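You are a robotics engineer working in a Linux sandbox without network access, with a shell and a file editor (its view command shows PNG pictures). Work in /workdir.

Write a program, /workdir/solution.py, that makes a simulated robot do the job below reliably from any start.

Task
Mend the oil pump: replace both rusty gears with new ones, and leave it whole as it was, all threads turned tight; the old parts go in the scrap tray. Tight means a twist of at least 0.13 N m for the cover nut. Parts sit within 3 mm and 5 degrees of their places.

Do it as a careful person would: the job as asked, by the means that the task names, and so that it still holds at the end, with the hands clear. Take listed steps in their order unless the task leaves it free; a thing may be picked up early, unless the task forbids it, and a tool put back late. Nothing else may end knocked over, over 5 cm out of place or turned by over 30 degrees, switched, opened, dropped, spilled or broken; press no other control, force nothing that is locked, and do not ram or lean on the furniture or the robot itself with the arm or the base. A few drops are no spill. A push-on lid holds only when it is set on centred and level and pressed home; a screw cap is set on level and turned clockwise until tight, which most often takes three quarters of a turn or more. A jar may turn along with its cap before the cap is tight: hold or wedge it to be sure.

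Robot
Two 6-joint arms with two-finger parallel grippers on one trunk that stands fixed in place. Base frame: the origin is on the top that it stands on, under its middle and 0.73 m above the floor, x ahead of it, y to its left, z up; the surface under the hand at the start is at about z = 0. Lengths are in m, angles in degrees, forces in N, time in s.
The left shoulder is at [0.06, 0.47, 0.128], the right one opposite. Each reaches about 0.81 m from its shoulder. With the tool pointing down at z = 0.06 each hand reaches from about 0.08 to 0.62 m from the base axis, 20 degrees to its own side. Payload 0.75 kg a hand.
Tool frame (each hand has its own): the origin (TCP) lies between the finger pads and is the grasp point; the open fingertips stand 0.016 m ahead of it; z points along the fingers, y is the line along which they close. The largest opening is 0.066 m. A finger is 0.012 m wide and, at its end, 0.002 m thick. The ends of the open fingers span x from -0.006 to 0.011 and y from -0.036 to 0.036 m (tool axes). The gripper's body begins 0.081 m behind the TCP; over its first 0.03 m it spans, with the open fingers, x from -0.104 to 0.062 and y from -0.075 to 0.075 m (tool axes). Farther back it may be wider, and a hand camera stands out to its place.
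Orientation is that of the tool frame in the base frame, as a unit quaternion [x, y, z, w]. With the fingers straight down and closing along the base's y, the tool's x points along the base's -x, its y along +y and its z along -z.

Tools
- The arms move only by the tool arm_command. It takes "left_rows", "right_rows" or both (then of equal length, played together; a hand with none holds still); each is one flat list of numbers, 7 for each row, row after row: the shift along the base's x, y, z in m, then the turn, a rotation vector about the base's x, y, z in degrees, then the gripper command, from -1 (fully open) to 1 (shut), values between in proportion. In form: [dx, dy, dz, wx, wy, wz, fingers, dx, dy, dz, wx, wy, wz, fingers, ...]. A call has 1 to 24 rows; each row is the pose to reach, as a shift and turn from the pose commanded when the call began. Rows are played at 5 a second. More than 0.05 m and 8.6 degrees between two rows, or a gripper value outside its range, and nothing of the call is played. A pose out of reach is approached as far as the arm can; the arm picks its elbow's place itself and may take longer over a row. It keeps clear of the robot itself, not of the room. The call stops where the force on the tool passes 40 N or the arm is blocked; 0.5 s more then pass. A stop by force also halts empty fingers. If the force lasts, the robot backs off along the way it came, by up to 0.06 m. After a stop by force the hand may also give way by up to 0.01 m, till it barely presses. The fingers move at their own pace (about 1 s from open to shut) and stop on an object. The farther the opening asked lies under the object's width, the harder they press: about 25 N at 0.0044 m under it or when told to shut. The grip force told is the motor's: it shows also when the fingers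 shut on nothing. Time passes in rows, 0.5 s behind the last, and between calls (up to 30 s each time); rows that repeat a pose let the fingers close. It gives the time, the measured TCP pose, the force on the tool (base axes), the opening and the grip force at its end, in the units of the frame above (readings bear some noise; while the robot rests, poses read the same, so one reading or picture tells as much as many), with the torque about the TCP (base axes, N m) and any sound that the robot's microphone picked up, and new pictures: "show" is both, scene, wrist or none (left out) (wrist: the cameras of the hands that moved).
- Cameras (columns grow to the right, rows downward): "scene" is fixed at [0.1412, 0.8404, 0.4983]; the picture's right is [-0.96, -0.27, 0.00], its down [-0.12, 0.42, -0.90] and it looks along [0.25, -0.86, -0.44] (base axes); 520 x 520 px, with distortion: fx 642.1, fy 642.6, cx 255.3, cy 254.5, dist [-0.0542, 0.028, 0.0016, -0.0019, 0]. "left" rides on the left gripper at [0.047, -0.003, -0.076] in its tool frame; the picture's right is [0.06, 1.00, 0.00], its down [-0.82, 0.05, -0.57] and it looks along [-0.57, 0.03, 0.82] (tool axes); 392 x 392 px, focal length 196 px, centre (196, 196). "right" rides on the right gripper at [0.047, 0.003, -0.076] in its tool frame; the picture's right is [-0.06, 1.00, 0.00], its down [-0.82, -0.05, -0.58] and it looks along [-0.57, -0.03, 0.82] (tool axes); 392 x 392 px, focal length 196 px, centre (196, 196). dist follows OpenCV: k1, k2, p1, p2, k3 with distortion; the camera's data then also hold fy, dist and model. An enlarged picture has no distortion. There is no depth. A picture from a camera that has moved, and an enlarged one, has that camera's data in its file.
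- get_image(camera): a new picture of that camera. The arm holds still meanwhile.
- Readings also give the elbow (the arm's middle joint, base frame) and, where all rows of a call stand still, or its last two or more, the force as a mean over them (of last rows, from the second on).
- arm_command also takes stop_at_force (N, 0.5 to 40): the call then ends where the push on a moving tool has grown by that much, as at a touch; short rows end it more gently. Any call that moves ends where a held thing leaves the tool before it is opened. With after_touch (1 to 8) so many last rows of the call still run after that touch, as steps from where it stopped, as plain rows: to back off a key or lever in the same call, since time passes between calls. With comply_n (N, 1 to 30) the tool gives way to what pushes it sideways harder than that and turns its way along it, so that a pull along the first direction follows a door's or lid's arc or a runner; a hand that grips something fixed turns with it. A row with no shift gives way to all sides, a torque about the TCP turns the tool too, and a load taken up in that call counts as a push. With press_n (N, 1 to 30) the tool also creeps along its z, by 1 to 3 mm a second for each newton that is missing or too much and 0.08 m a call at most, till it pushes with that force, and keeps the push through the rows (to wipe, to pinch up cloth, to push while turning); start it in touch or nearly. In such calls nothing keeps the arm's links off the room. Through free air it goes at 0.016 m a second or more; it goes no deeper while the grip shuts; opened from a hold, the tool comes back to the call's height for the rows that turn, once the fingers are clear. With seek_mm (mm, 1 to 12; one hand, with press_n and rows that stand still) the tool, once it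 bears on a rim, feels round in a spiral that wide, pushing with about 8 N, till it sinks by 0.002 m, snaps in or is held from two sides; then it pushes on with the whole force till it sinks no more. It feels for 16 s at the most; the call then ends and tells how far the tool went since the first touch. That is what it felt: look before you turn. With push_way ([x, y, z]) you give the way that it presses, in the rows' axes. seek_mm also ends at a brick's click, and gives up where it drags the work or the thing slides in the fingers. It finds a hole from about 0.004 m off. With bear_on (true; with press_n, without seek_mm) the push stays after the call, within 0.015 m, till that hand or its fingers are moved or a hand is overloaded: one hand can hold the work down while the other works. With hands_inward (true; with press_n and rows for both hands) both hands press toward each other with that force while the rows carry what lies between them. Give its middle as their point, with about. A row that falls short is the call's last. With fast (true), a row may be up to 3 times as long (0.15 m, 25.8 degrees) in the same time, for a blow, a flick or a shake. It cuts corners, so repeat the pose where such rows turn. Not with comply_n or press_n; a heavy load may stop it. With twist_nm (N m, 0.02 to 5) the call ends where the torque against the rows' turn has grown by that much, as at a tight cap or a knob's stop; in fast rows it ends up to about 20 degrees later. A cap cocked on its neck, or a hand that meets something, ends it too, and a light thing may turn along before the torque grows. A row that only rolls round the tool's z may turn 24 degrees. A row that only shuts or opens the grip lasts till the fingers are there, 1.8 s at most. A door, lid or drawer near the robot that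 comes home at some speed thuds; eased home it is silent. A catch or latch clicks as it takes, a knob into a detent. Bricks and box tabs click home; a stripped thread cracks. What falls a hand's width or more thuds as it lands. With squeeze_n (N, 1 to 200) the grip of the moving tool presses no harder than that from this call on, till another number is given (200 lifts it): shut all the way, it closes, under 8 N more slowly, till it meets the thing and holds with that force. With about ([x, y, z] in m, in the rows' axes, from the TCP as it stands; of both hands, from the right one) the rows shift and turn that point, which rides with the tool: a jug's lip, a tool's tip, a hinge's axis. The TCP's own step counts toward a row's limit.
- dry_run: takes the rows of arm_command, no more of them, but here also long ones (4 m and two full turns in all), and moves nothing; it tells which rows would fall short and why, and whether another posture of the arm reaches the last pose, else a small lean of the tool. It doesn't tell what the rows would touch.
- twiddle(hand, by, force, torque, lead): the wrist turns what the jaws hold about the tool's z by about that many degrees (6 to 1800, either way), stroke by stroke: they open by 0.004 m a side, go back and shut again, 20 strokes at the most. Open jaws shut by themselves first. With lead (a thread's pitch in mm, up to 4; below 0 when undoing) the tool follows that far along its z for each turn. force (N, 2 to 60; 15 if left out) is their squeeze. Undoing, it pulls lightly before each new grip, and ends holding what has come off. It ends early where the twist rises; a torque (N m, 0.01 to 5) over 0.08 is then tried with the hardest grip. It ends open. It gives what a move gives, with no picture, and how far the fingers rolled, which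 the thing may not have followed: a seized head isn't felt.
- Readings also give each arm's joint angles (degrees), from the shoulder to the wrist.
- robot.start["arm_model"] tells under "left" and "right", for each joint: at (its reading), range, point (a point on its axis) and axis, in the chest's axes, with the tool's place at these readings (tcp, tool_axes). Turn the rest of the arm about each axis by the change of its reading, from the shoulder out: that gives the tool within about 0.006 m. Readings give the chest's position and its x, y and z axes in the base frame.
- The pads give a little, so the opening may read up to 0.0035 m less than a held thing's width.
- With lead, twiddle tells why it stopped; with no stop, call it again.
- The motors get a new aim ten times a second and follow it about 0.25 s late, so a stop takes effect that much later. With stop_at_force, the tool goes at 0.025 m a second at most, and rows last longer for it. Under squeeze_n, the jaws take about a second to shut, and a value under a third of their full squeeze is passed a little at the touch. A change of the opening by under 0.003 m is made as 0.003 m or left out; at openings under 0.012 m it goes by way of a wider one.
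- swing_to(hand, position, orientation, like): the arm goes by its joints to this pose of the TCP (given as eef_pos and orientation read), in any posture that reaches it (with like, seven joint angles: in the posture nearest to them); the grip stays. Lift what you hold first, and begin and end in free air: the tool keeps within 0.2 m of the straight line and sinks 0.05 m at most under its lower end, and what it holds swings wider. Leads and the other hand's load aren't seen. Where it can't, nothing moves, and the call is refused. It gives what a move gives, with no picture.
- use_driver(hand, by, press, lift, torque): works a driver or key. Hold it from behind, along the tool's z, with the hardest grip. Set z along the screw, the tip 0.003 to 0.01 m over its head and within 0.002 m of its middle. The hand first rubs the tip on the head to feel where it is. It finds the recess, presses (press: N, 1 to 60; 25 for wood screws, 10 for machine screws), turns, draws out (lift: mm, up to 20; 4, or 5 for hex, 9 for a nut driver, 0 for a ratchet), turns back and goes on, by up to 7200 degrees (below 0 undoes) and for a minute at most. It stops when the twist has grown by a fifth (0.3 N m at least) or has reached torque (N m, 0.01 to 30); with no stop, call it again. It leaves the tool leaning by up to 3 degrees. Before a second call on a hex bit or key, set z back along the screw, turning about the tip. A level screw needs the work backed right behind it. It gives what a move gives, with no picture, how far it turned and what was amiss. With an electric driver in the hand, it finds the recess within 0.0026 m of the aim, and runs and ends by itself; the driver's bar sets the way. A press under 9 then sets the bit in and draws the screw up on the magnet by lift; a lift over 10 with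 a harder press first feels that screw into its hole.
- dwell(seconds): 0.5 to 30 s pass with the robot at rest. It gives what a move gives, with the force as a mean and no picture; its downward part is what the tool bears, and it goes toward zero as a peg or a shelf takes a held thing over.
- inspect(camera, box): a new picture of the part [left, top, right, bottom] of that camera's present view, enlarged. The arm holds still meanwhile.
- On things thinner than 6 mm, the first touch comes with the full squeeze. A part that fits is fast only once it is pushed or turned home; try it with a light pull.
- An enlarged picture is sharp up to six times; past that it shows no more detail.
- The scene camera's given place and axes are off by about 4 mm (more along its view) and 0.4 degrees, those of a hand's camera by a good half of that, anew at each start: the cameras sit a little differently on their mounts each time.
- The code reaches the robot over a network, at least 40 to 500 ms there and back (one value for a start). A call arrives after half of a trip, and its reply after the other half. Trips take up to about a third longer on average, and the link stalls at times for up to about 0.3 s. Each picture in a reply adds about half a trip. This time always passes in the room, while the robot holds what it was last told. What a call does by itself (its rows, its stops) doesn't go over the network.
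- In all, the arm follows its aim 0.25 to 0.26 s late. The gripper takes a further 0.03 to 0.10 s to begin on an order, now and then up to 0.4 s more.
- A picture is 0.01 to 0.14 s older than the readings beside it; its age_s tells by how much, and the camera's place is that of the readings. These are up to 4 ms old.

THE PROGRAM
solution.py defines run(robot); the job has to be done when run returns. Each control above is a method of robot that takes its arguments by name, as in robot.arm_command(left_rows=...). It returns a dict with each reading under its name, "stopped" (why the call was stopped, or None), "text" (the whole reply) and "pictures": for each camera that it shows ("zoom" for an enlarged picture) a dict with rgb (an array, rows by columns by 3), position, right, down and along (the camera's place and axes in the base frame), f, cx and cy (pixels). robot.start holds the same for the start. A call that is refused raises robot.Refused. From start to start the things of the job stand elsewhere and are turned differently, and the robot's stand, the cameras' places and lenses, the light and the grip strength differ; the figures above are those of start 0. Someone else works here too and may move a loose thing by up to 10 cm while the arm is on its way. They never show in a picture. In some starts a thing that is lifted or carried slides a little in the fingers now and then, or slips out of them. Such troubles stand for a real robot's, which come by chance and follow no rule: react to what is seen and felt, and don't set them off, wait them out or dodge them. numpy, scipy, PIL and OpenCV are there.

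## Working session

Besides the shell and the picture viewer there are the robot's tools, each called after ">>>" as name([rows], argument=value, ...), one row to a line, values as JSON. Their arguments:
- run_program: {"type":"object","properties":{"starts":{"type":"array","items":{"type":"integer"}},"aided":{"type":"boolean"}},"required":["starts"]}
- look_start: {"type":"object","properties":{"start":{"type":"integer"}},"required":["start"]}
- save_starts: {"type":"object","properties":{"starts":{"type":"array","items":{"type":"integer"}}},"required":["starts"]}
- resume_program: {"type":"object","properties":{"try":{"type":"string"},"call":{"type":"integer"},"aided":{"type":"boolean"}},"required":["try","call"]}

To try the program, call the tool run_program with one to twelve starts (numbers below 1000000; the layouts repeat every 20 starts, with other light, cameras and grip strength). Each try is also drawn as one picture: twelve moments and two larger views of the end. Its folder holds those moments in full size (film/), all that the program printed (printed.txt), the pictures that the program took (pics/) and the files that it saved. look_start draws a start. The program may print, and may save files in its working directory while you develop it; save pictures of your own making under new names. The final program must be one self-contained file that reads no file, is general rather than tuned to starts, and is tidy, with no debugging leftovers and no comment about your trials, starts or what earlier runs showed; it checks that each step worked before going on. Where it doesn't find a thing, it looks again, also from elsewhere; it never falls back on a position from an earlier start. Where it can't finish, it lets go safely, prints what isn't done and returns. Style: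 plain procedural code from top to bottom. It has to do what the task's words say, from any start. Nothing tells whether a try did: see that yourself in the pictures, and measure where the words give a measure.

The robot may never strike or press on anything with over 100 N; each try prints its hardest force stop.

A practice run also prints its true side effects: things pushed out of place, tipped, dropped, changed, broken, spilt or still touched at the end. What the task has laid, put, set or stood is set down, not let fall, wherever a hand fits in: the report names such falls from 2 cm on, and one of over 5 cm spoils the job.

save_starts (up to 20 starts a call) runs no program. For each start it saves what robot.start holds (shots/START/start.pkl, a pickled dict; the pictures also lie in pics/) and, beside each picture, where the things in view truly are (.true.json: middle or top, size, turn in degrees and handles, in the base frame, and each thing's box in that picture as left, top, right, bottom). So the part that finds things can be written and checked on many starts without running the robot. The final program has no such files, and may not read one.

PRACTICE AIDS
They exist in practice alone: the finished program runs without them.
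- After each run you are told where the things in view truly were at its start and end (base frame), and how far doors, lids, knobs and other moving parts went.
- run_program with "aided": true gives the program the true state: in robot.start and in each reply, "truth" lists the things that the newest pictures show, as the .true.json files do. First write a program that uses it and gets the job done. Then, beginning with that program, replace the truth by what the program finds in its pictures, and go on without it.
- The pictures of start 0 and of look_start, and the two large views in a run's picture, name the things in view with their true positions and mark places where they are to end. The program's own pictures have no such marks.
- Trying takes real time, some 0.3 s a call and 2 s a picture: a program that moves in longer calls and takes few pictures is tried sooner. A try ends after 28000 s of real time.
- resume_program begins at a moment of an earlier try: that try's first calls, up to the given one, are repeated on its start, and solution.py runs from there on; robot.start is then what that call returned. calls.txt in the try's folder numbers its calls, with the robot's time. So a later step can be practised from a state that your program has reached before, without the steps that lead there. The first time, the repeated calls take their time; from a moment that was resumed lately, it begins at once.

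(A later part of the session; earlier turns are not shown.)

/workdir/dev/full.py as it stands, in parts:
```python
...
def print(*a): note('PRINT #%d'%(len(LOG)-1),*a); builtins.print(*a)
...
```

View /workdir/tmp/a.png

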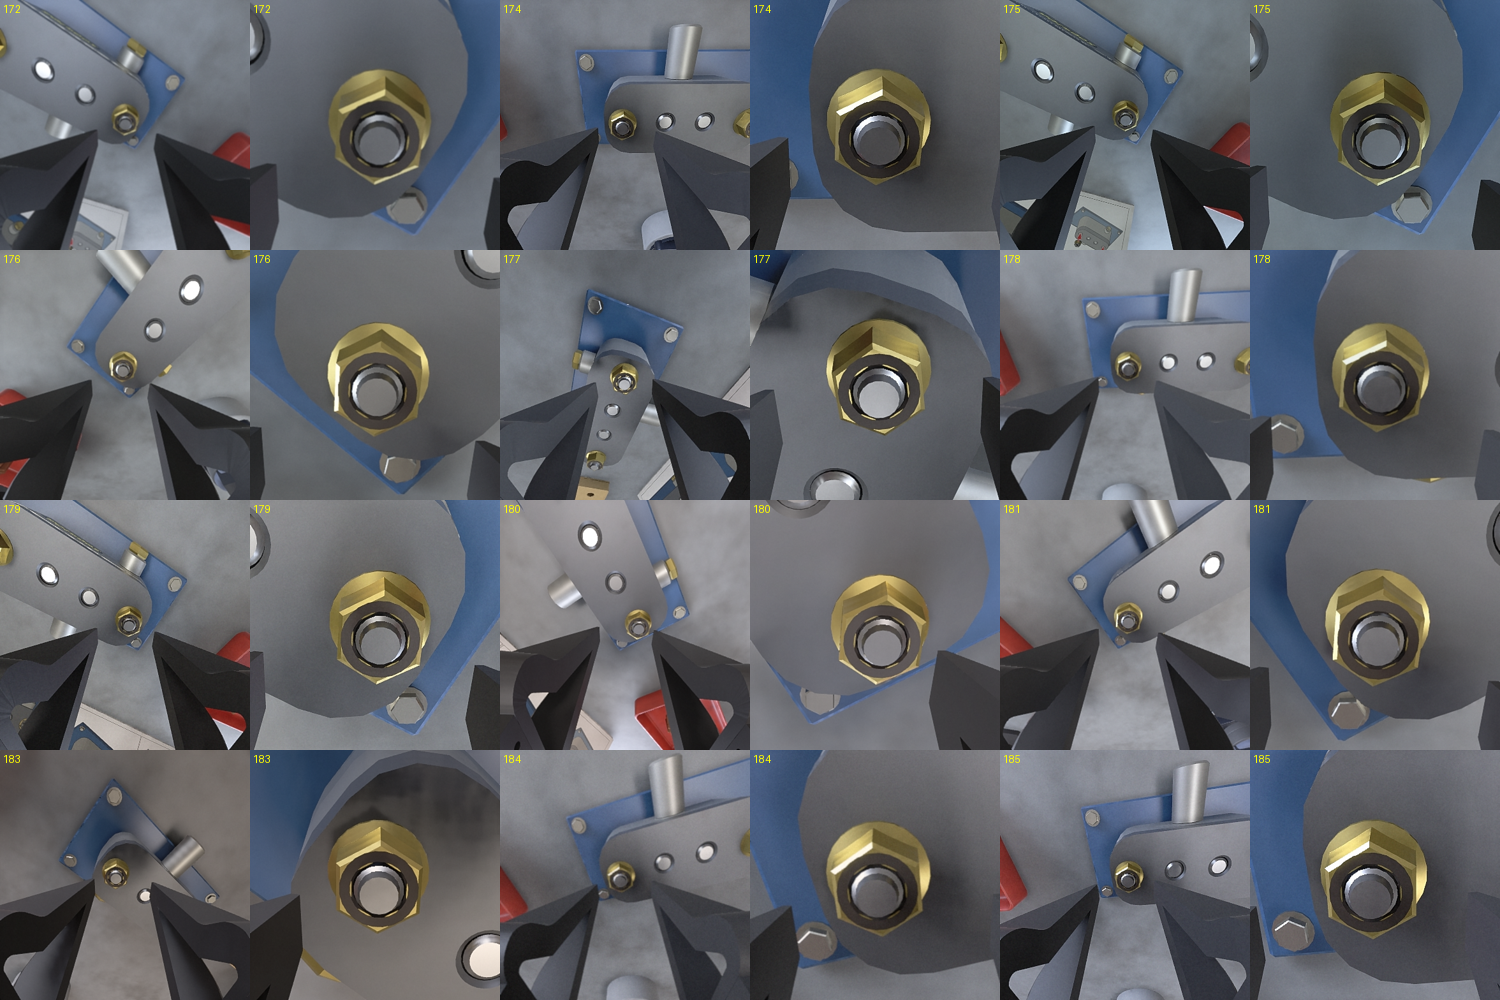

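```bash
cd /workdir && python3 - <<'P'
import glob,json
from PIL import Image, ImageDraw
r='runs/031_start185'
calls=[l.split() for l in open(r+'/calls.txt') if l[0].isdigit()]
ins=[(int(c[0]),float(c[1])) for c in calls if c[3] in('inspect','get_image')]
ps=sorted(glob.glob(r+'/pics/*.png'))
ps=[p for p in ps if not p.split('/')[-1].startswith('000')]
print(len(ins),len(ps))
sel=[(t,p) for (n,t),p in zip(ins[::-1],ps[::-1]) if 730<t<815][::-1]
S=250
im=Image.new('RGB',(S*6,S*((len(sel)+5)//6)))
for k,(t,p) in enumerate(sel):
    x=Image.open(p).convert('RGB').resize((S,S)); ImageDraw.Draw(x).text((3,3),str(t),fill=(255,255,0)); im.paste(x,(S*(k%6),S*(k//6)))
im.save('tmp/a.png')
P
```

```text
149 149
```

View /workdir/tmp/a.png

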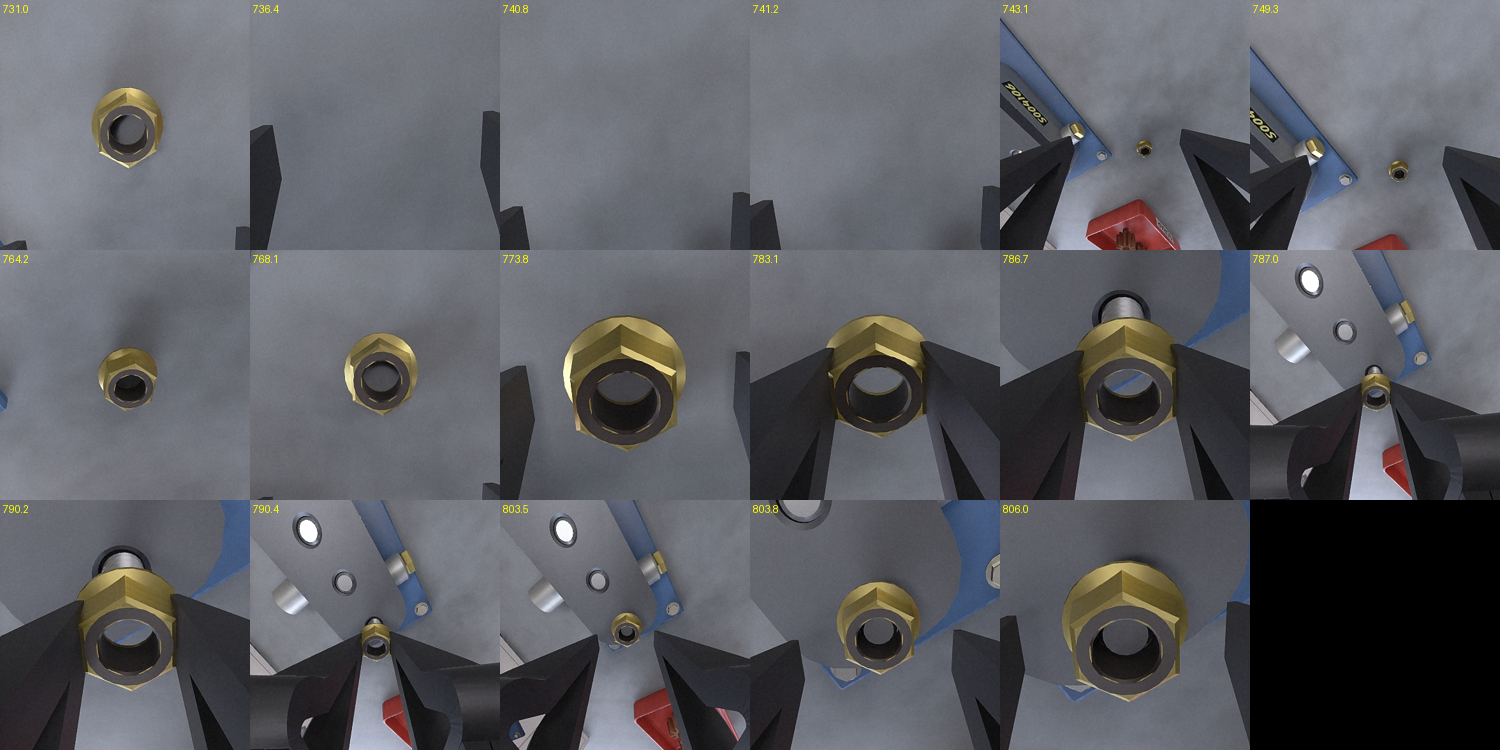

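```bash
cd /workdir && python3 - <<'P'
import glob,json
from PIL import Image, ImageDraw
r='runs/031_start185'
calls=[l.split() for l in open(r+'/calls.txt') if l[0].isdigit()]
ins=[(int(c[0]),float(c[1])) for c in calls if c[3] in('inspect','get_image')]
ps=sorted(glob.glob(r+'/pics/*.png'))
ps=[p for p in ps if not p.split('/')[-1].startswith('000')]
sel=[(t,p) for (n,t),p in zip(ins,ps) if t<730][-4:]
S=300
im=Image.new('RGB',(S*4,S))
for k,(t,p) in enumerate(sel):
    x=Image.open(p).convert('RGB').resize((S,S)); ImageDraw.Draw(x).text((3,3),str(t),fill=(255,255,0)); im.paste(x,(S*k,0))
im.save('tmp/a.png')
P
```

```text
(no output)
```

View /workdir/tmp/a.png

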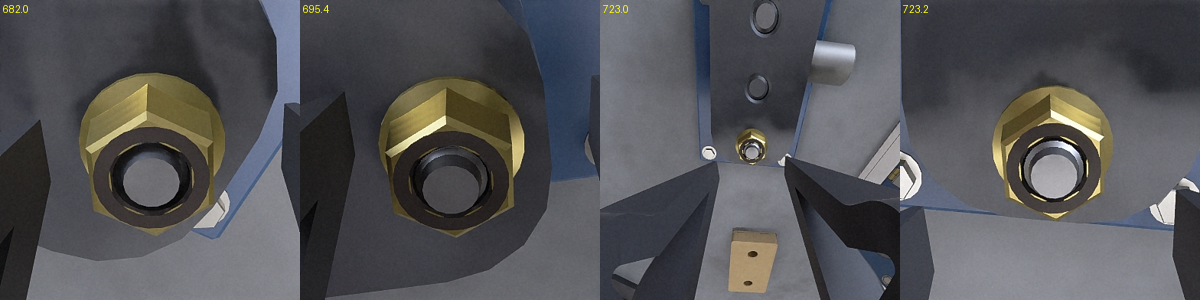

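>>> run_program(starts=[182,186,187,188,189,190,191,192,193,194,195,196], aided=false)

```text
start 182: the program ran to its end; ended at 1048 s after 576 calls; force stops 0; side effects: none; picture: runs/032_start182/film.png
truly, at the start (base frame, m): bright gear middle [0.24, -0.156, 0.027], turned -65.0 degrees; bright gear middle [0.297, -0.218, 0.027], turned 146.0 degrees; pump cover middle [0.138, -0.031, 0.059], turned -77.0 degrees; cover nut middle [0.127, 0.017, 0.072], turned -77.0 degrees; cover nut middle [0.149, -0.079, 0.072], turned -77.0 degrees; w scrap top [0.098, 0.237, 0.004], turned -77.0 degrees; leaflet middle [0.383, 0.093, 0.133], turned -79.0 degrees; gear board middle [0.212, -0.271, 0.01], turned -77.0 degrees; scrap tray middle [0.098, 0.237, 0.018], turned -77.0 degrees
truly, at the end (base frame, m): bright gear middle [0.135, -0.016, 0.039], turned 174.0 degrees; pump cover middle [0.138, -0.031, 0.059], turned -77.0 degrees; cover nut middle [0.127, 0.017, 0.072], turned 112.0 degrees; cover nut middle [0.149, -0.079, 0.072], turned -143.0 degrees; rusty gear middle [0.118, 0.21, 0.031], turned -76.0 degrees; rusty gear middle [0.08, 0.27, 0.031], turned 11.0 degrees; gear board middle [0.212, -0.271, 0.01], turned -77.0 degrees; scrap tray middle [0.098, 0.237, 0.018], turned -77.0 degrees; leaflet middle [0.383, 0.093, 0.133], turned -79.0 degrees
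The pump is mended.

start 186: the program ran to its end; ended at 1004 s after 515 calls; force stops 0; side effects: none; picture: runs/032_start186/film.png
truly, at the start (base frame, m): bright gear middle [0.035, -0.332, 0.027], turned 18.0 degrees; bright gear middle [0.11, -0.205, 0.027], turned 106.0 degrees; pump cover middle [0.201, -0.109, 0.059], turned -98.0 degrees; cover nut middle [0.208, -0.06, 0.072], turned -98.0 degrees; cover nut middle [0.195, -0.157, 0.072], turned -98.0 degrees; rusty gear middle [0.199, -0.124, 0.039], turned -80.0 degrees; w scrap top [0.258, 0.156, 0.004], turned -98.0 degrees; gear board middle [0.187, -0.359, 0.01], turned -98.0 degrees; scrap tray middle [0.258, 0.156, 0.018], turned -98.0 degrees
truly, at the end (base frame, m): bright gear middle [0.199, -0.124, 0.039], turned 28.0 degrees; pump cover middle [0.201, -0.109, 0.059], turned -98.0 degrees; cover nut middle [0.208, -0.06, 0.072], turned -119.0 degrees; cover nut middle [0.195, -0.157, 0.072], turned -104.0 degrees; rusty gear middle [0.264, 0.123, 0.031], turned -96.0 degrees; rusty gear middle [0.274, 0.185, 0.031], turned -53.0 degrees; w scrap top [0.258, 0.156, 0.004], turned -98.0 degrees; gear board middle [0.187, -0.359, 0.01], turned -98.0 degrees; scrap tray middle [0.258, 0.156, 0.018], turned -98.0 degrees
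The pump is mended.

start 187: the program ran to its end; ended at 884 s after 555 calls; force stops 0; side effects: none; picture: runs/032_start187/film.png
truly, at the start (base frame, m): bright gear middle [0.435, -0.172, 0.027], turned -80.0 degrees; bright gear middle [0.261, -0.362, 0.027], turned 76.0 degrees; pump cover middle [0.227, -0.002, 0.059], turned -81.0 degrees; cover nut middle [0.219, 0.046, 0.072], turned -81.0 degrees; cover nut middle [0.235, -0.051, 0.072], turned -81.0 degrees; rusty gear middle [0.23, -0.017, 0.039], turned -63.0 degrees; w scrap top [0.204, 0.267, 0.004], turned -81.0 degrees; leaflet middle [0.49, 0.153, 0.133], turned -96.0 degrees; gear board middle [0.287, -0.246, 0.01], turned -81.0 degrees; scrap tray middle [0.204, 0.267, 0.018], turned -81.0 degrees
truly, at the end (base frame, m): bright gear middle [0.225, 0.013, 0.039], turned -8.0 degrees; pump cover middle [0.228, -0.002, 0.059], turned -81.0 degrees; cover nut middle [0.219, 0.046, 0.072], turned -176.0 degrees; cover nut middle [0.235, -0.051, 0.072], turned -87.0 degrees; rusty gear middle [0.22, 0.243, 0.031], turned -89.0 degrees; rusty gear middle [0.209, 0.302, 0.031], turned -35.0 degrees; w scrap top [0.204, 0.267, 0.004], turned -81.0 degrees; gear board middle [0.287, -0.246, 0.01], turned -81.0 degrees; scrap tray middle [0.204, 0.267, 0.018], turned -81.0 degrees; leaflet middle [0.49, 0.153, 0.133], turned -96.0 degrees
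The pump is mended.

start 188: the program ran to its end; ended at 1155 s after 597 calls; force stops 0; side effects: none; picture: runs/032_start188/film.png
truly, at the start (base frame, m): bright gear middle [0.23, -0.162, 0.027], turned 143.0 degrees; bright gear middle [0.034, -0.145, 0.027], turned 112.0 degrees; pump cover middle [0.162, -0.04, 0.059], turned -79.0 degrees; cover nut middle [0.153, 0.008, 0.072], turned -79.0 degrees; cover nut middle [0.172, -0.088, 0.072], turned -79.0 degrees; rusty gear middle [0.159, -0.025, 0.039], turned -79.0 degrees; rusty gear middle [0.165, -0.055, 0.039], turned -61.0 degrees; w scrap top [0.129, 0.229, 0.004], turned -79.0 degrees; leaflet middle [0.413, -0.042, 0.133], turned -92.0 degrees; gear board middle [0.231, -0.281, 0.01], turned -79.0 degrees; scrap tray middle [0.129, 0.229, 0.018], turned -79.0 degrees
truly, at the end (base frame, m): pump cover middle [0.163, -0.04, 0.059], turned -79.0 degrees; cover nut middle [0.153, 0.008, 0.072], turned -99.0 degrees; rusty gear middle [0.146, 0.206, 0.031], turned -79.0 degrees; rusty gear middle [0.135, 0.263, 0.031], turned -33.0 degrees; w scrap top [0.129, 0.229, 0.004], turned -79.0 degrees; gear board middle [0.231, -0.281, 0.01], turned -79.0 degrees; scrap tray middle [0.129, 0.229, 0.018], turned -79.0 degrees
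Trying again: the gear is not in its place.
The pump is mended.

start 189: the program ran to its end; ended at 1019 s after 599 calls; force stops 0; side effects: none; picture: runs/032_start189/film.png
truly, at the start (base frame, m): bright gear middle [0.221, -0.072, 0.027], turned -10.0 degrees; bright gear middle [0.055, -0.302, 0.027], turned -167.0 degrees; pump cover middle [0.254, 0.025, 0.059], turned -104.0 degrees; cover nut middle [0.266, 0.073, 0.072], turned -104.0 degrees; cover nut middle [0.242, -0.022, 0.072], turned -104.0 degrees; rusty gear middle [0.258, 0.04, 0.039], turned -104.0 degrees; rusty gear middle [0.25, 0.011, 0.039], turned -86.0 degrees; w scrap top [0.338, 0.283, 0.004], turned -104.0 degrees; gear board middle [0.213, -0.222, 0.01], turned -104.0 degrees; leaflet middle [0.532, -0.097, 0.133], turned -118.0 degrees; scrap tray middle [0.338, 0.283, 0.018], turned -104.0 degrees
truly, at the end (base frame, m): bright gear middle [0.258, 0.04, 0.039], turned 5.0 degrees; bright gear middle [0.25, 0.011, 0.039], turned -86.0 degrees; pump cover middle [0.254, 0.025, 0.059], turned -104.0 degrees; cover nut middle [0.266, 0.073, 0.072], turned -113.0 degrees; cover nut middle [0.242, -0.022, 0.072], turned -124.0 degrees; rusty gear middle [0.339, 0.254, 0.031], turned -58.0 degrees; rusty gear middle [0.353, 0.311, 0.031], turned -59.0 degrees; w scrap top [0.338, 0.283, 0.004], turned -104.0 degrees; scrap tray middle [0.338, 0.283, 0.018], turned -104.0 degrees; gear board middle [0.213, -0.222, 0.01], turned -104.0 degrees
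The pump is mended.

start 190: the program ran to its end; ended at 959 s after 556 calls; force stops 0; side effects: none; picture: runs/032_start190/film.png
truly, at the start (base frame, m): bright gear middle [0.142, -0.356, 0.027], turned -48.0 degrees; bright gear middle [0.183, -0.204, 0.027], turned -119.0 degrees; pump cover middle [0.209, -0.062, 0.059], turned -89.0 degrees; cover nut middle [0.208, -0.013, 0.072], turned -89.0 degrees; cover nut middle [0.21, -0.111, 0.072], turned -89.0 degrees; rusty gear middle [0.209, -0.047, 0.039], turned -89.0 degrees; rusty gear middle [0.21, -0.078, 0.039], turned -71.0 degrees; w scrap top [0.222, 0.208, 0.004], turned -89.0 degrees; leaflet middle [0.476, -0.164, 0.133], turned -103.0 degrees; gear board middle [0.236, -0.312, 0.01], turned -89.0 degrees; scrap tray middle [0.222, 0.208, 0.018], turned -89.0 degrees
truly, at the end (base frame, m): bright gear middle [0.21, -0.078, 0.039], turned 0.0 degrees; bright gear middle [0.209, -0.047, 0.039], turned -123.0 degrees; pump cover middle [0.209, -0.063, 0.059], turned -89.0 degrees; cover nut middle [0.208, -0.013, 0.072], turned -62.0 degrees; cover nut middle [0.21, -0.111, 0.072], turned -94.0 degrees; rusty gear middle [0.235, 0.182, 0.031], turned -89.0 degrees; rusty gear middle [0.231, 0.242, 0.031], turned -43.0 degrees; w scrap top [0.222, 0.208, 0.004], turned -89.0 degrees; gear board middle [0.236, -0.312, 0.01], turned -89.0 degrees; scrap tray middle [0.222, 0.208, 0.018], turned -89.0 degrees; leaflet middle [0.476, -0.164, 0.133], turned -103.0 degrees
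The pump is mended.

start 191: the program ran to its end; ended at 894 s after 547 calls; force stops 0; side effects: none; picture: runs/032_start191/film.png
truly, at the start (base frame, m): bright gear middle [0.221, -0.242, 0.027], turned -145.0 degrees; bright gear middle [0.337, -0.302, 0.027], turned 148.0 degrees; pump cover middle [0.159, -0.027, 0.059], turned -99.0 degrees; cover nut middle [0.166, 0.022, 0.072], turned -99.0 degrees; cover nut middle [0.151, -0.075, 0.072], turned -99.0 degrees; w scrap top [0.219, 0.237, 0.004], turned -99.0 degrees; leaflet middle [0.436, 0.0, 0.133], turned -112.0 degrees; scrap tray middle [0.219, 0.237, 0.018], turned -99.0 degrees; gear board middle [0.141, -0.277, 0.01], turned -99.0 degrees
truly, at the end (base frame, m): bright gear middle [0.161, -0.012, 0.039], turned -62.0 degrees; pump cover middle [0.159, -0.026, 0.059], turned -99.0 degrees; cover nut middle [0.166, 0.022, 0.072], turned -121.0 degrees; cover nut middle [0.151, -0.075, 0.072], turned -103.0 degrees; rusty gear middle [0.226, 0.21, 0.031], turned -98.0 degrees; rusty gear middle [0.234, 0.268, 0.031], turned -54.0 degrees; w scrap top [0.219, 0.237, 0.004], turned -99.0 degrees; gear board middle [0.141, -0.277, 0.01], turned -99.0 degrees; scrap tray middle [0.219, 0.237, 0.018], turned -99.0 degrees
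The pump is mended.

start 192: the program ran to its end; ended at 1246 s after 648 calls; force stops 0; side effects: none; picture: runs/032_start192/film.png
truly, at the start (base frame, m): bright gear middle [0.392, -0.255, 0.027], turned 33.0 degrees; bright gear middle [0.137, -0.231, 0.027], turned 40.0 degrees; pump cover middle [0.208, -0.001, 0.059], turned -75.0 degrees; cover nut middle [0.196, 0.047, 0.072], turned -75.0 degrees; cover nut middle [0.221, -0.048, 0.072], turned -75.0 degrees; rusty gear middle [0.204, 0.014, 0.039], turned -75.0 degrees; rusty gear middle [0.212, -0.015, 0.039], turned -57.0 degrees; w scrap top [0.159, 0.266, 0.004], turned -75.0 degrees; gear board middle [0.291, -0.237, 0.01], turned -75.0 degrees; leaflet middle [0.488, 0.022, 0.133], turned -69.0 degrees; scrap tray middle [0.159, 0.266, 0.018], turned -75.0 degrees
truly, at the end (base frame, m): bright gear middle [0.204, 0.014, 0.039], turned 140.0 degrees; pump cover middle [0.208, 0.0, 0.059], turned -75.0 degrees; cover nut middle [0.196, 0.047, 0.072], turned -53.0 degrees; cover nut middle [0.221, -0.048, 0.072], turned -79.0 degrees; rusty gear middle [0.175, 0.243, 0.031], turned -75.0 degrees; rusty gear middle [0.162, 0.301, 0.031], turned -76.0 degrees; w scrap top [0.159, 0.265, 0.004], turned -75.0 degrees; gear board middle [0.291, -0.237, 0.01], turned -75.0 degrees; scrap tray middle [0.159, 0.265, 0.018], turned -75.0 degrees
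Trying again: the cover slipped out of the fingers.
Trying again: no hand can get at the cover.
Trying again: no hand can get at the cover.
The pump is mended.

start 193: the program ran to its end; ended at 884 s after 563 calls; force stops 0; side effects: none; picture: runs/032_start193/film.png
truly, at the start (base frame, m): bright gear middle [0.218, -0.062, 0.027], turned -122.0 degrees; bright gear middle [0.121, -0.26, 0.027], turned 32.0 degrees; pump cover middle [0.248, 0.075, 0.059], turned -94.0 degrees; cover nut middle [0.252, 0.124, 0.072], turned -94.0 degrees; cover nut middle [0.244, 0.027, 0.072], turned -94.0 degrees; rusty gear middle [0.249, 0.091, 0.039], turned -94.0 degrees; rusty gear middle [0.247, 0.06, 0.039], turned -76.0 degrees; w scrap top [0.289, 0.343, 0.004], turned -94.0 degrees; gear board middle [0.249, -0.175, 0.01], turned -94.0 degrees; leaflet middle [0.532, -0.068, 0.133], turned -103.0 degrees; scrap tray middle [0.289, 0.343, 0.018], turned -94.0 degrees
truly, at the end (base frame, m): bright gear middle [0.25, 0.091, 0.039], turned -133.0 degrees; pump cover middle [0.248, 0.076, 0.059], turned -94.0 degrees; cover nut middle [0.252, 0.124, 0.072], turned -100.0 degrees; cover nut middle [0.244, 0.027, 0.072], turned -116.0 degrees; rusty gear middle [0.296, 0.314, 0.031], turned -49.0 degrees; rusty gear middle [0.3, 0.372, 0.031], turned -50.0 degrees; w scrap top [0.289, 0.343, 0.004], turned -94.0 degrees; scrap tray middle [0.289, 0.343, 0.018], turned -94.0 degrees; gear board middle [0.249, -0.175, 0.01], turned -94.0 degrees
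Trying again: the cover is not between the fingers.
The pump is mended.

start 194: the program ran to its end; ended at 1026 s after 591 calls; force stops 0; side effects: none; picture: runs/032_start194/film.png
truly, at the start (base frame, m): bright gear middle [0.135, -0.278, 0.027], turned -115.0 degrees; bright gear middle [0.144, -0.13, 0.027], turned 23.0 degrees; pump cover middle [0.226, 0.024, 0.059], turned -93.0 degrees; cover nut middle [0.228, 0.073, 0.072], turned -93.0 degrees; cover nut middle [0.224, -0.025, 0.072], turned -93.0 degrees; w scrap top [0.258, 0.293, 0.004], turned -93.0 degrees; leaflet middle [0.464, -0.089, 0.133], turned -102.0 degrees; gear board middle [0.235, -0.226, 0.01], turned -93.0 degrees; scrap tray middle [0.258, 0.293, 0.018], turned -93.0 degrees
truly, at the end (base frame, m): pump cover middle [0.226, 0.024, 0.059], turned -93.0 degrees; cover nut middle [0.228, 0.073, 0.072], turned -112.0 degrees; cover nut middle [0.224, -0.025, 0.072], turned -114.0 degrees; rusty gear middle [0.265, 0.266, 0.031], turned -90.0 degrees; rusty gear middle [0.27, 0.324, 0.031], turned -48.0 degrees; w scrap top [0.258, 0.293, 0.004], turned -93.0 degrees; scrap tray middle [0.258, 0.293, 0.018], turned -93.0 degrees; gear board middle [0.235, -0.226, 0.01], turned -93.0 degrees; leaflet middle [0.464, -0.089, 0.133], turned -102.0 degrees
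Trying again: the cover is not between the fingers.
The pump is mended.

start 195: the program ran to its end; ended at 949 s after 555 calls; force stops 0; side effects: none; picture: runs/032_start195/film.png
truly, at the start (base frame, m): bright gear middle [0.184, -0.249, 0.027], turned 123.0 degrees; bright gear middle [0.239, -0.342, 0.027], turned 0.0 degrees; pump cover middle [0.255, 0.03, 0.059], turned -84.0 degrees; cover nut middle [0.249, 0.079, 0.072], turned -84.0 degrees; cover nut middle [0.26, -0.018, 0.072], turned -84.0 degrees; rusty gear middle [0.253, 0.046, 0.039], turned -84.0 degrees; rusty gear middle [0.257, 0.015, 0.039], turned -66.0 degrees; w scrap top [0.244, 0.301, 0.004], turned -84.0 degrees; gear board middle [0.303, -0.216, 0.01], turned -84.0 degrees; leaflet middle [0.529, 0.011, 0.133], turned -79.0 degrees; scrap tray middle [0.244, 0.301, 0.018], turned -84.0 degrees
truly, at the end (base frame, m): bright gear middle [0.253, 0.046, 0.039], turned 132.0 degrees; pump cover middle [0.255, 0.03, 0.059], turned -83.0 degrees; cover nut middle [0.249, 0.079, 0.072], turned 179.0 degrees; cover nut middle [0.26, -0.018, 0.072], turned -88.0 degrees; rusty gear middle [0.258, 0.275, 0.031], turned -81.0 degrees; rusty gear middle [0.249, 0.334, 0.031], turned -37.0 degrees; w scrap top [0.244, 0.301, 0.004], turned -84.0 degrees; scrap tray middle [0.244, 0.301, 0.018], turned -84.0 degrees; gear board middle [0.303, -0.216, 0.01], turned -84.0 degrees
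The pump is mended.

start 196: the program ran to its end; ended at 1103 s after 556 calls; force stops 0; side effects: none; picture: runs/032_start196/film.png
truly, at the start (base frame, m): bright gear middle [0.062, -0.069, 0.027], turned -45.0 degrees; bright gear middle [0.289, -0.025, 0.027], turned 129.0 degrees; pump cover middle [0.177, -0.01, 0.059], turned -79.0 degrees; cover nut middle [0.168, 0.038, 0.072], turned -79.0 degrees; cover nut middle [0.187, -0.058, 0.072], turned -79.0 degrees; rusty gear middle [0.18, -0.025, 0.039], turned -61.0 degrees; w scrap top [0.144, 0.258, 0.004], turned -79.0 degrees; gear board middle [0.246, -0.252, 0.01], turned -79.0 degrees; leaflet middle [0.458, 0.043, 0.133], turned -74.0 degrees; scrap tray middle [0.144, 0.258, 0.018], turned -79.0 degrees
truly, at the end (base frame, m): bright gear middle [0.18, -0.026, 0.039], turned 119.0 degrees; bright gear middle [0.174, 0.005, 0.039], turned 103.0 degrees; pump cover middle [0.178, -0.011, 0.059], turned -79.0 degrees; cover nut middle [0.168, 0.038, 0.072], turned -174.0 degrees; cover nut middle [0.187, -0.058, 0.072], turned -85.0 degrees; rusty gear middle [0.161, 0.234, 0.031], turned -79.0 degrees; rusty gear middle [0.151, 0.295, 0.031], turned -169.0 degrees; w scrap top [0.144, 0.258, 0.004], turned -79.0 degrees; gear board middle [0.246, -0.252, 0.01], turned -79.0 degrees; scrap tray middle [0.144, 0.258, 0.018], turned -79.0 degrees
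The pump is mended.
```

```bash
cd /workdir && cat > dev/tp.py <<'P'
import glob,sys
from PIL import Image, ImageDraw
def timed(r):
    calls=[l.split() for l in open(r+'/calls.txt') if l[0].isdigit()]
    ins=[(int(c[0]),float(c[1])) for c in calls if c[3] in('inspect','get_image')]
    ps=[p for p in sorted(glob.glob(r+'/pics/*.png')) if not p.split('/')[-1].startswith('000')]
    return [(n,t,p) for (n,t),p in zip(ins,ps)]
def sheet(sel,S=230,W=6):
    im=Image.new('RGB',(S*W,S*((len(sel)+W-1)//W)))
    for k,(n,t,p) in enumerate(sel):
        x=Image.open(p).convert('RGB').resize((S,S)); ImageDraw.Draw(x).text((3,3),f'{n} {t}',fill=(255,255,0)); im.paste(x,(S*(k%W),S*(k//W)))
    im.save('/workdir/tmp/a.png')
if __name__=='__main__':
    sheet([x for x in timed('/workdir/runs/'+sys.argv[1]) if float(sys.argv[2])<x[1]<float(sys.argv[3])])
P
python3 - <<'P'
import sys; sys.path.insert(0,'/workdir/dev')
from tp import *
print([(n,round(t)) for n,t,p in timed('/workdir/runs/032_start192')])
P
cat dev/res.py; head -c 1500 shots/0/pics/000_scene.true.json 2>/dev/null || ls shots | head
```

```text
[(3, 9), (5, 13), (7, 16), (8, 16), (9, 18), (11, 22), (12, 23), (13, 25), (15, 30), (16, 30), (17, 33), (19, 37), (20, 38), (21, 40), (24, 51), (26, 55), (27, 58), (28, 60), (30, 64), (31, 67), (32, 69), (34, 74), (35, 76), (36, 79), (38, 83), (39, 86), (40, 88), (43, 102), (44, 102), (46, 105), (59, 127), (66, 141), (73, 156), (80, 170), (89, 187), (96, 201), (105, 218), (117, 238), (121, 252), (129, 263), (131, 268), (132, 269), (134, 272), (147, 293), (152, 304), (158, 317), (163, 328), (168, 340), (173, 351), (180, 366), (190, 382), (194, 393), (201, 403), (206, 419), (207, 419), (209, 423), (219, 438), (223, 447), (232, 460), (234, 464), (235, 464), (237, 468), (242, 476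), (244, 480), (246, 483), (254, 494), (255, 495), (257, 500), (258, 500), (260, 504), (268, 517), (270, 521), (273, 528), (281, 538), (282, 539), (285, 548), (287, 552), (292, 560), (296, 571), (297, 572), (300, 576), (301, 577), (315, 596), (316, 596), (318, 600), (320, 604), (327, 615), (329, 618), (330, 619), (333, 623), (334, 624), (348, 643), (349, 644), (352, 652), (354, 658), (362, 670), (364, 674), (365, 674), (371, 683), (373, 686), (374, 691), (375, 692), (376, 693), (385, 718), (387, 723), (388, 728), (389, 754), (396, 771), (398, 774), (399, 778), (400, 787), (405, 802), (407, 807), (413, 817), (415, 819), (416, 820), (419, 824), (420, 824), (436, 849), (437, 850), (451, 868), (452, 869), (455, 878), (457, 884), (461, 890), (463, 894), (464, 894), (467, 898), (468, 899), (478, 912), (479, 913), (481, 915), (487, 927), (493, 939), (499, 952), (506, 966), (513, 980), (517, 990), (523, 1000), (531, 1022), (542, 1041), (543, 1042), (546, 1049), (548, 1055), (559, 1072), (561, 1077), (562, 1078), (565, 1082), (566, 1082), (582, 1111), (583, 1112), (585, 1114), (594, 1130), (606, 1152), (612, 1164), (619, 1179), (624, 1190), (630, 1202), (635, 1214), (646, 1239), (647, 1240)]

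def _cf(r,b,s,a,t,p): return '%s %s from %s'%(t.kind.name,r,_ps(p))
_wrap('confirm',_cf)
_wrap('choose_sweep',lambda r,b,s,t:'cost %.1f %s from %s to %s h%.0f'%(r[0],r[1].name,_ps(r[2]),_ps(r[3]),heading_of(r[2])))
_wrap('shove',lambda r,b,s,t:_hand(s.busy)+' '+_rd(s.busy))
_at2=attempt
class _End(Exception): pass
def attempt(*a):
    r=_at2(*a)
    if len(LOG)>RESUME[1]+1: raise _End
    return r
{"time_s": 0.0, "things": [{"name": "bright gear", "centre": [0.249, -0.365, 0.027], "size": [0.036, 0.034, 0.054], "yaw": -69.0, "tilt": 0, "foot_top_z": [0.0, 0.054], "box": [364, 193, 384, 220]}, {"name": "bright gear", "centre": [0.396, -0.014, 0.027], "size": [0.036, 0.034, 0.054], "yaw": -167.0, "tilt": 0, "foot_top_z": [0.0, 0.054], "box": [242, 260, 264, 292]}, {"name": "pump cover", "centre": [0.284, 0.031, 0.059], "size": [0.126, 0.054, 0.014], "yaw": -100.0, "tilt": 0, "foot_top_z": [0.052, 0.066], "box": [289, 257, 348, 306]}, {"name": "cover nut", "centre": [0.293, 0.079, 0.072], "size": [0.017, 0.02, 0.011], "yaw": -100.0, "tilt": 0, "foot_top_z": [0.066, 0.077], "box": [298, 281, 314, 295]}, {"name": "cover nut", "centre": [0.275, -0.017, 0.072], "size": [0.017, 0.02, 0.011], "yaw": -100.0, "tilt": 0, "foot_top_z": [0.066, 0.077], "box": [324, 254, 339, 266]}, {"name": "rusty gear", "centre": [0.287, 0.046, 0.039], "size": [0.036, 0.034, 0.054], "yaw": -100.0, "tilt": 0, "foot_top_z": [0.012, 0.066], "box": [311, 280, 320, 283]}, {"name": "rusty gear", "centre": [0.281, 0.016, 0.039], "size": [0.036, 0.034, 0.054], "yaw": -82.0, "tilt": 0, "foot_top_z": [0.012, 0.066], "box": [319, 270, 327, 275]}, {"name": "w scrap", "top": [0.353, 0.293, 0.004], "size": [0.164, 0.114], "yaw": -100.0}, {"name": "gear board", "centre": [0.258, -0.218, 0.01], "size": [0.116, 0.06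, 0.02], "yaw": -100.0, "tilt": 0, "foot_top_z": [0.0, 0.02], "box": [332, 224, 384, 265]}, {"name": 
```

View /workdir/runs/032_start192/film.png

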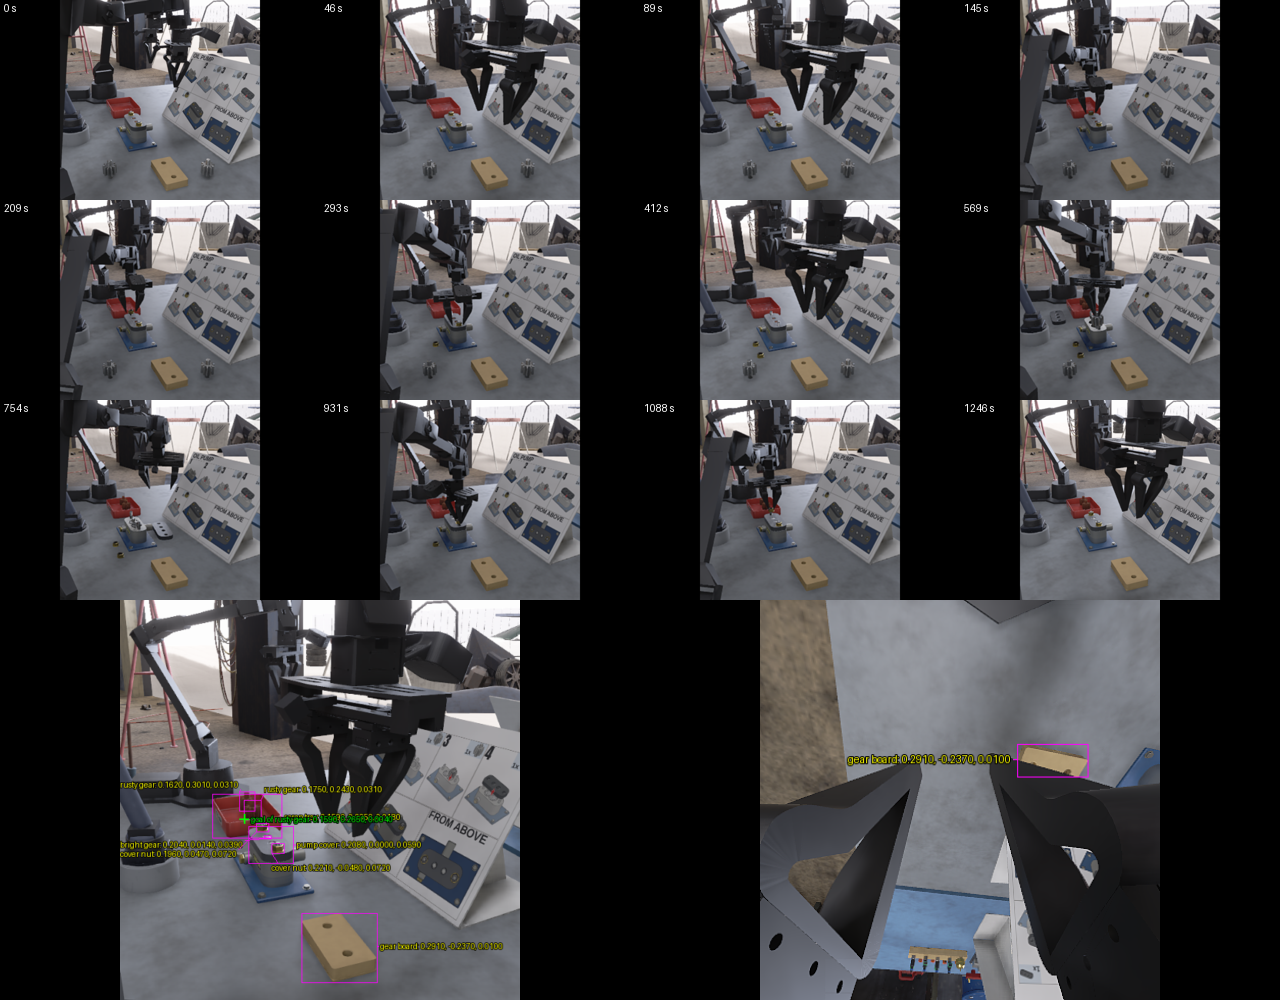

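```bash
cd /workdir && python3 dev/tp.py 032_start192 650 900
```

```text
(no output)
```

View /workdir/tmp/a.png

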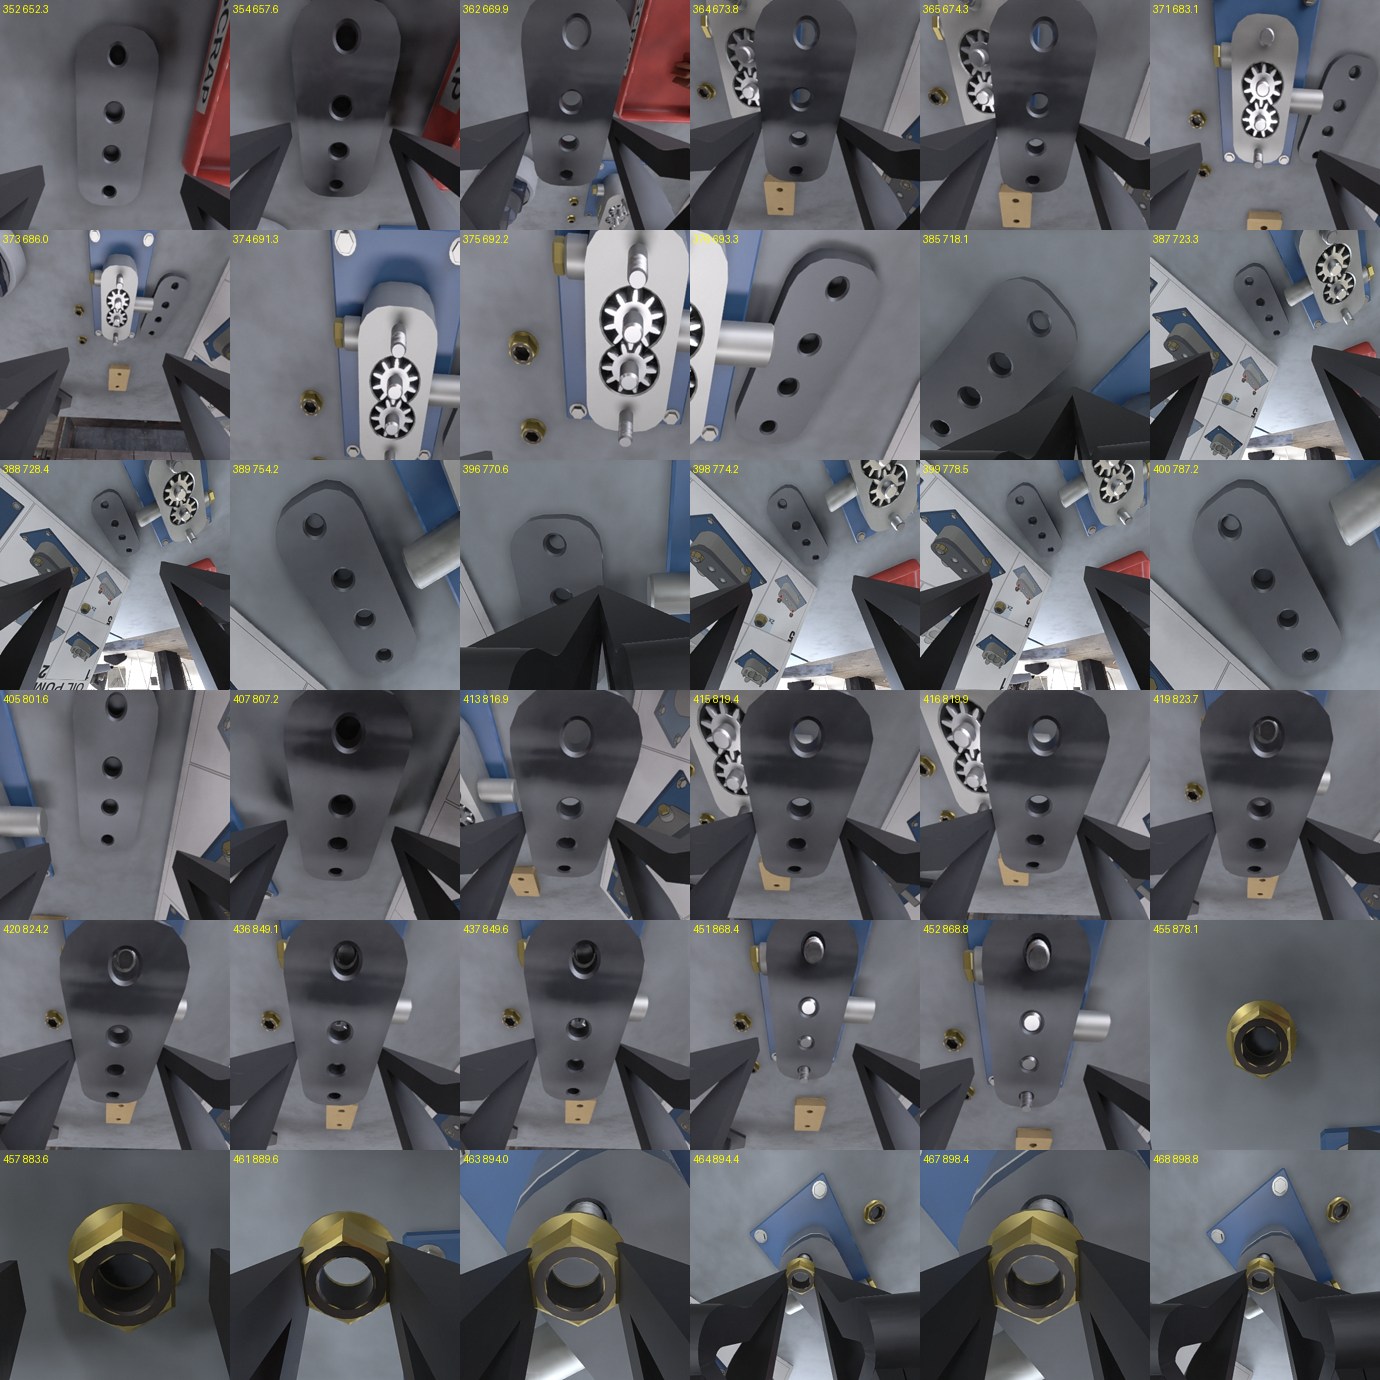

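```bash
cd /workdir && cmp solution.py old/clean11.py && cat > solution.py <<'P'
def run(robot):
    for reply in (robot.start, robot.get_image(camera="scene"), robot.get_image(camera="right"), robot.get_image(camera="left")):
        truth = reply.get("truth")
        things = truth["things"] if isinstance(truth, dict) else truth or []
        print([(t["name"], t.get("centre"), t.get("yaw"), t.get("tilt")) for t in things if "cover" in t["name"] or "bright" in t["name"]])
P
python3 - <<'P'
import sys; sys.path.insert(0,'/workdir/dev')
from tp import *
sel=[]
for r in sorted(glob.glob('/workdir/runs/032_*')):
    T=timed(r)
    # the two wide views taken right after each nut was tightened
    pairs=[i for i in range(len(T)-1) if T[i+1][0]==T[i][0]+1]
    last=pairs[-1]
    first=[i for i in pairs if T[i][0]-T[i-1][0]>7 and T[last][1]-T[i][1]>150 and T[i+2][0]-T[i+1][0]<6 and T[i-1][0]-T[i-2][0]>3 and T[i-2][0]-T[i-3][0]>3][-1]
    sel+=[(r[-3:],T[i][1],T[i][2]) for i in (first,last)]
sheet(sel,250)
P
```

```text
Traceback (most recent call last):
  File "<stdin>", line 9, in <module>
IndexError: list index out of range
```

View /workdir/tmp/a.png

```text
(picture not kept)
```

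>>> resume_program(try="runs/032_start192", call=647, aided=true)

```text
start 192: the program ran to its end; ended at 1242 s after 3 calls; force stops 0; side effects: none; picture: runs/033_start192/film.png
truly, at the start (base frame, m): bright gear middle [0.392, -0.255, 0.027], turned 33.0 degrees; bright gear middle [0.137, -0.231, 0.027], turned 40.0 degrees; pump cover middle [0.208, -0.001, 0.059], turned -75.0 degrees; cover nut middle [0.196, 0.047, 0.072], turned -75.0 degrees; cover nut middle [0.221, -0.048, 0.072], turned -75.0 degrees; rusty gear middle [0.204, 0.014, 0.039], turned -75.0 degrees; rusty gear middle [0.212, -0.015, 0.039], turned -57.0 degrees; w scrap top [0.159, 0.266, 0.004], turned -75.0 degrees; gear board middle [0.291, -0.237, 0.01], turned -75.0 degrees; leaflet middle [0.488, 0.022, 0.133], turned -69.0 degrees; scrap tray middle [0.159, 0.266, 0.018], turned -75.0 degrees
truly, at the end (base frame, m): bright gear middle [0.204, 0.014, 0.039], turned 140.0 degrees; pump cover middle [0.208, 0.0, 0.059], turned -75.0 degrees; cover nut middle [0.196, 0.047, 0.072], turned -53.0 degrees; cover nut middle [0.221, -0.048, 0.072], turned -79.0 degrees; rusty gear middle [0.175, 0.243, 0.031], turned -75.0 degrees; rusty gear middle [0.162, 0.301, 0.031], turned -76.0 degrees; w scrap top [0.159, 0.265, 0.004], turned -75.0 degrees; scrap tray middle [0.159, 0.265, 0.018], turned -75.0 degrees; leaflet middle [0.488, 0.022, 0.133], turned -69.0 degrees; gear board middle [0.291, -0.237, 0.01], turned -75.0 degrees
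[('bright gear', [0.204, 0.014, 0.039], 140.0, 0), ('bright gear', [0.212, -0.015, 0.039], 50.0, 0), ('pump cover', [0.208, 0.0, 0.059], -75.0, 0), ('cover nut', [0.196, 0.047, 0.072], -53.0, 0), ('cover nut', [0.221, -0.048, 0.072], -79.0, 0)]
[('bright gear', [0.204, 0.014, 0.039], 140.0, 0), ('pump cover', [0.208, 0.0, 0.059], -75.0, 0), ('cover nut', [0.196, 0.047, 0.072], -53.0, 0), ('cover nut', [0.221, -0.048, 0.072], -79.0, 0)]
[('bright gear', [0.204, 0.014, 0.039], 140.0, 0), ('pump cover', [0.208, 0.0, 0.059], -75.0, 0), ('cover nut', [0.196, 0.047, 0.072], -53.0, 0), ('cover nut', [0.221, -0.048, 0.072], -79.0, 0)]
[('bright gear', [0.204, 0.014, 0.039], 140.0, 0), ('pump cover', [0.208, 0.0, 0.059], -75.0, 0), ('cover nut', [0.196, 0.047, 0.072], -53.0, 0), ('cover nut', [0.221, -0.048, 0.072], -79.0, 0)]
```

```bash
cd /workdir && cp old/clean11.py solution.py && cmp solution.py runs/032_start192/solution.py && echo restored
```

```text
restored
```

```bash
cd /workdir && python3 - <<'P'
import sys; sys.path.insert(0,'/workdir/dev')
from tp import *
sel=[]
for r in sorted(glob.glob('/workdir/runs/032_*')):
    T=timed(r)
    sel.append((r[-3:],T[-2][1],T[-2][2]))
T=timed('/workdir/runs/032_start188')
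pairs=[i for i in range(len(T)-1) if T[i+1][0]==T[i][0]+1]
print([(T[i][0],T[i][1]) for i in pairs[-8:]])
i=pairs[-5]
sel+=[('188',T[k][1],T[k][2]) for k in (i-1,i,i+1,pairs[-4]+1,pairs[-3]+1,pairs[-2])]
sheet(sel,250)
P
```

```text
[(411, 804.1), (415, 808.3), (428, 828.4), (493, 956.5), (508, 988.6), (512, 992.5), (521, 1005.1), (594, 1145.7)]
```

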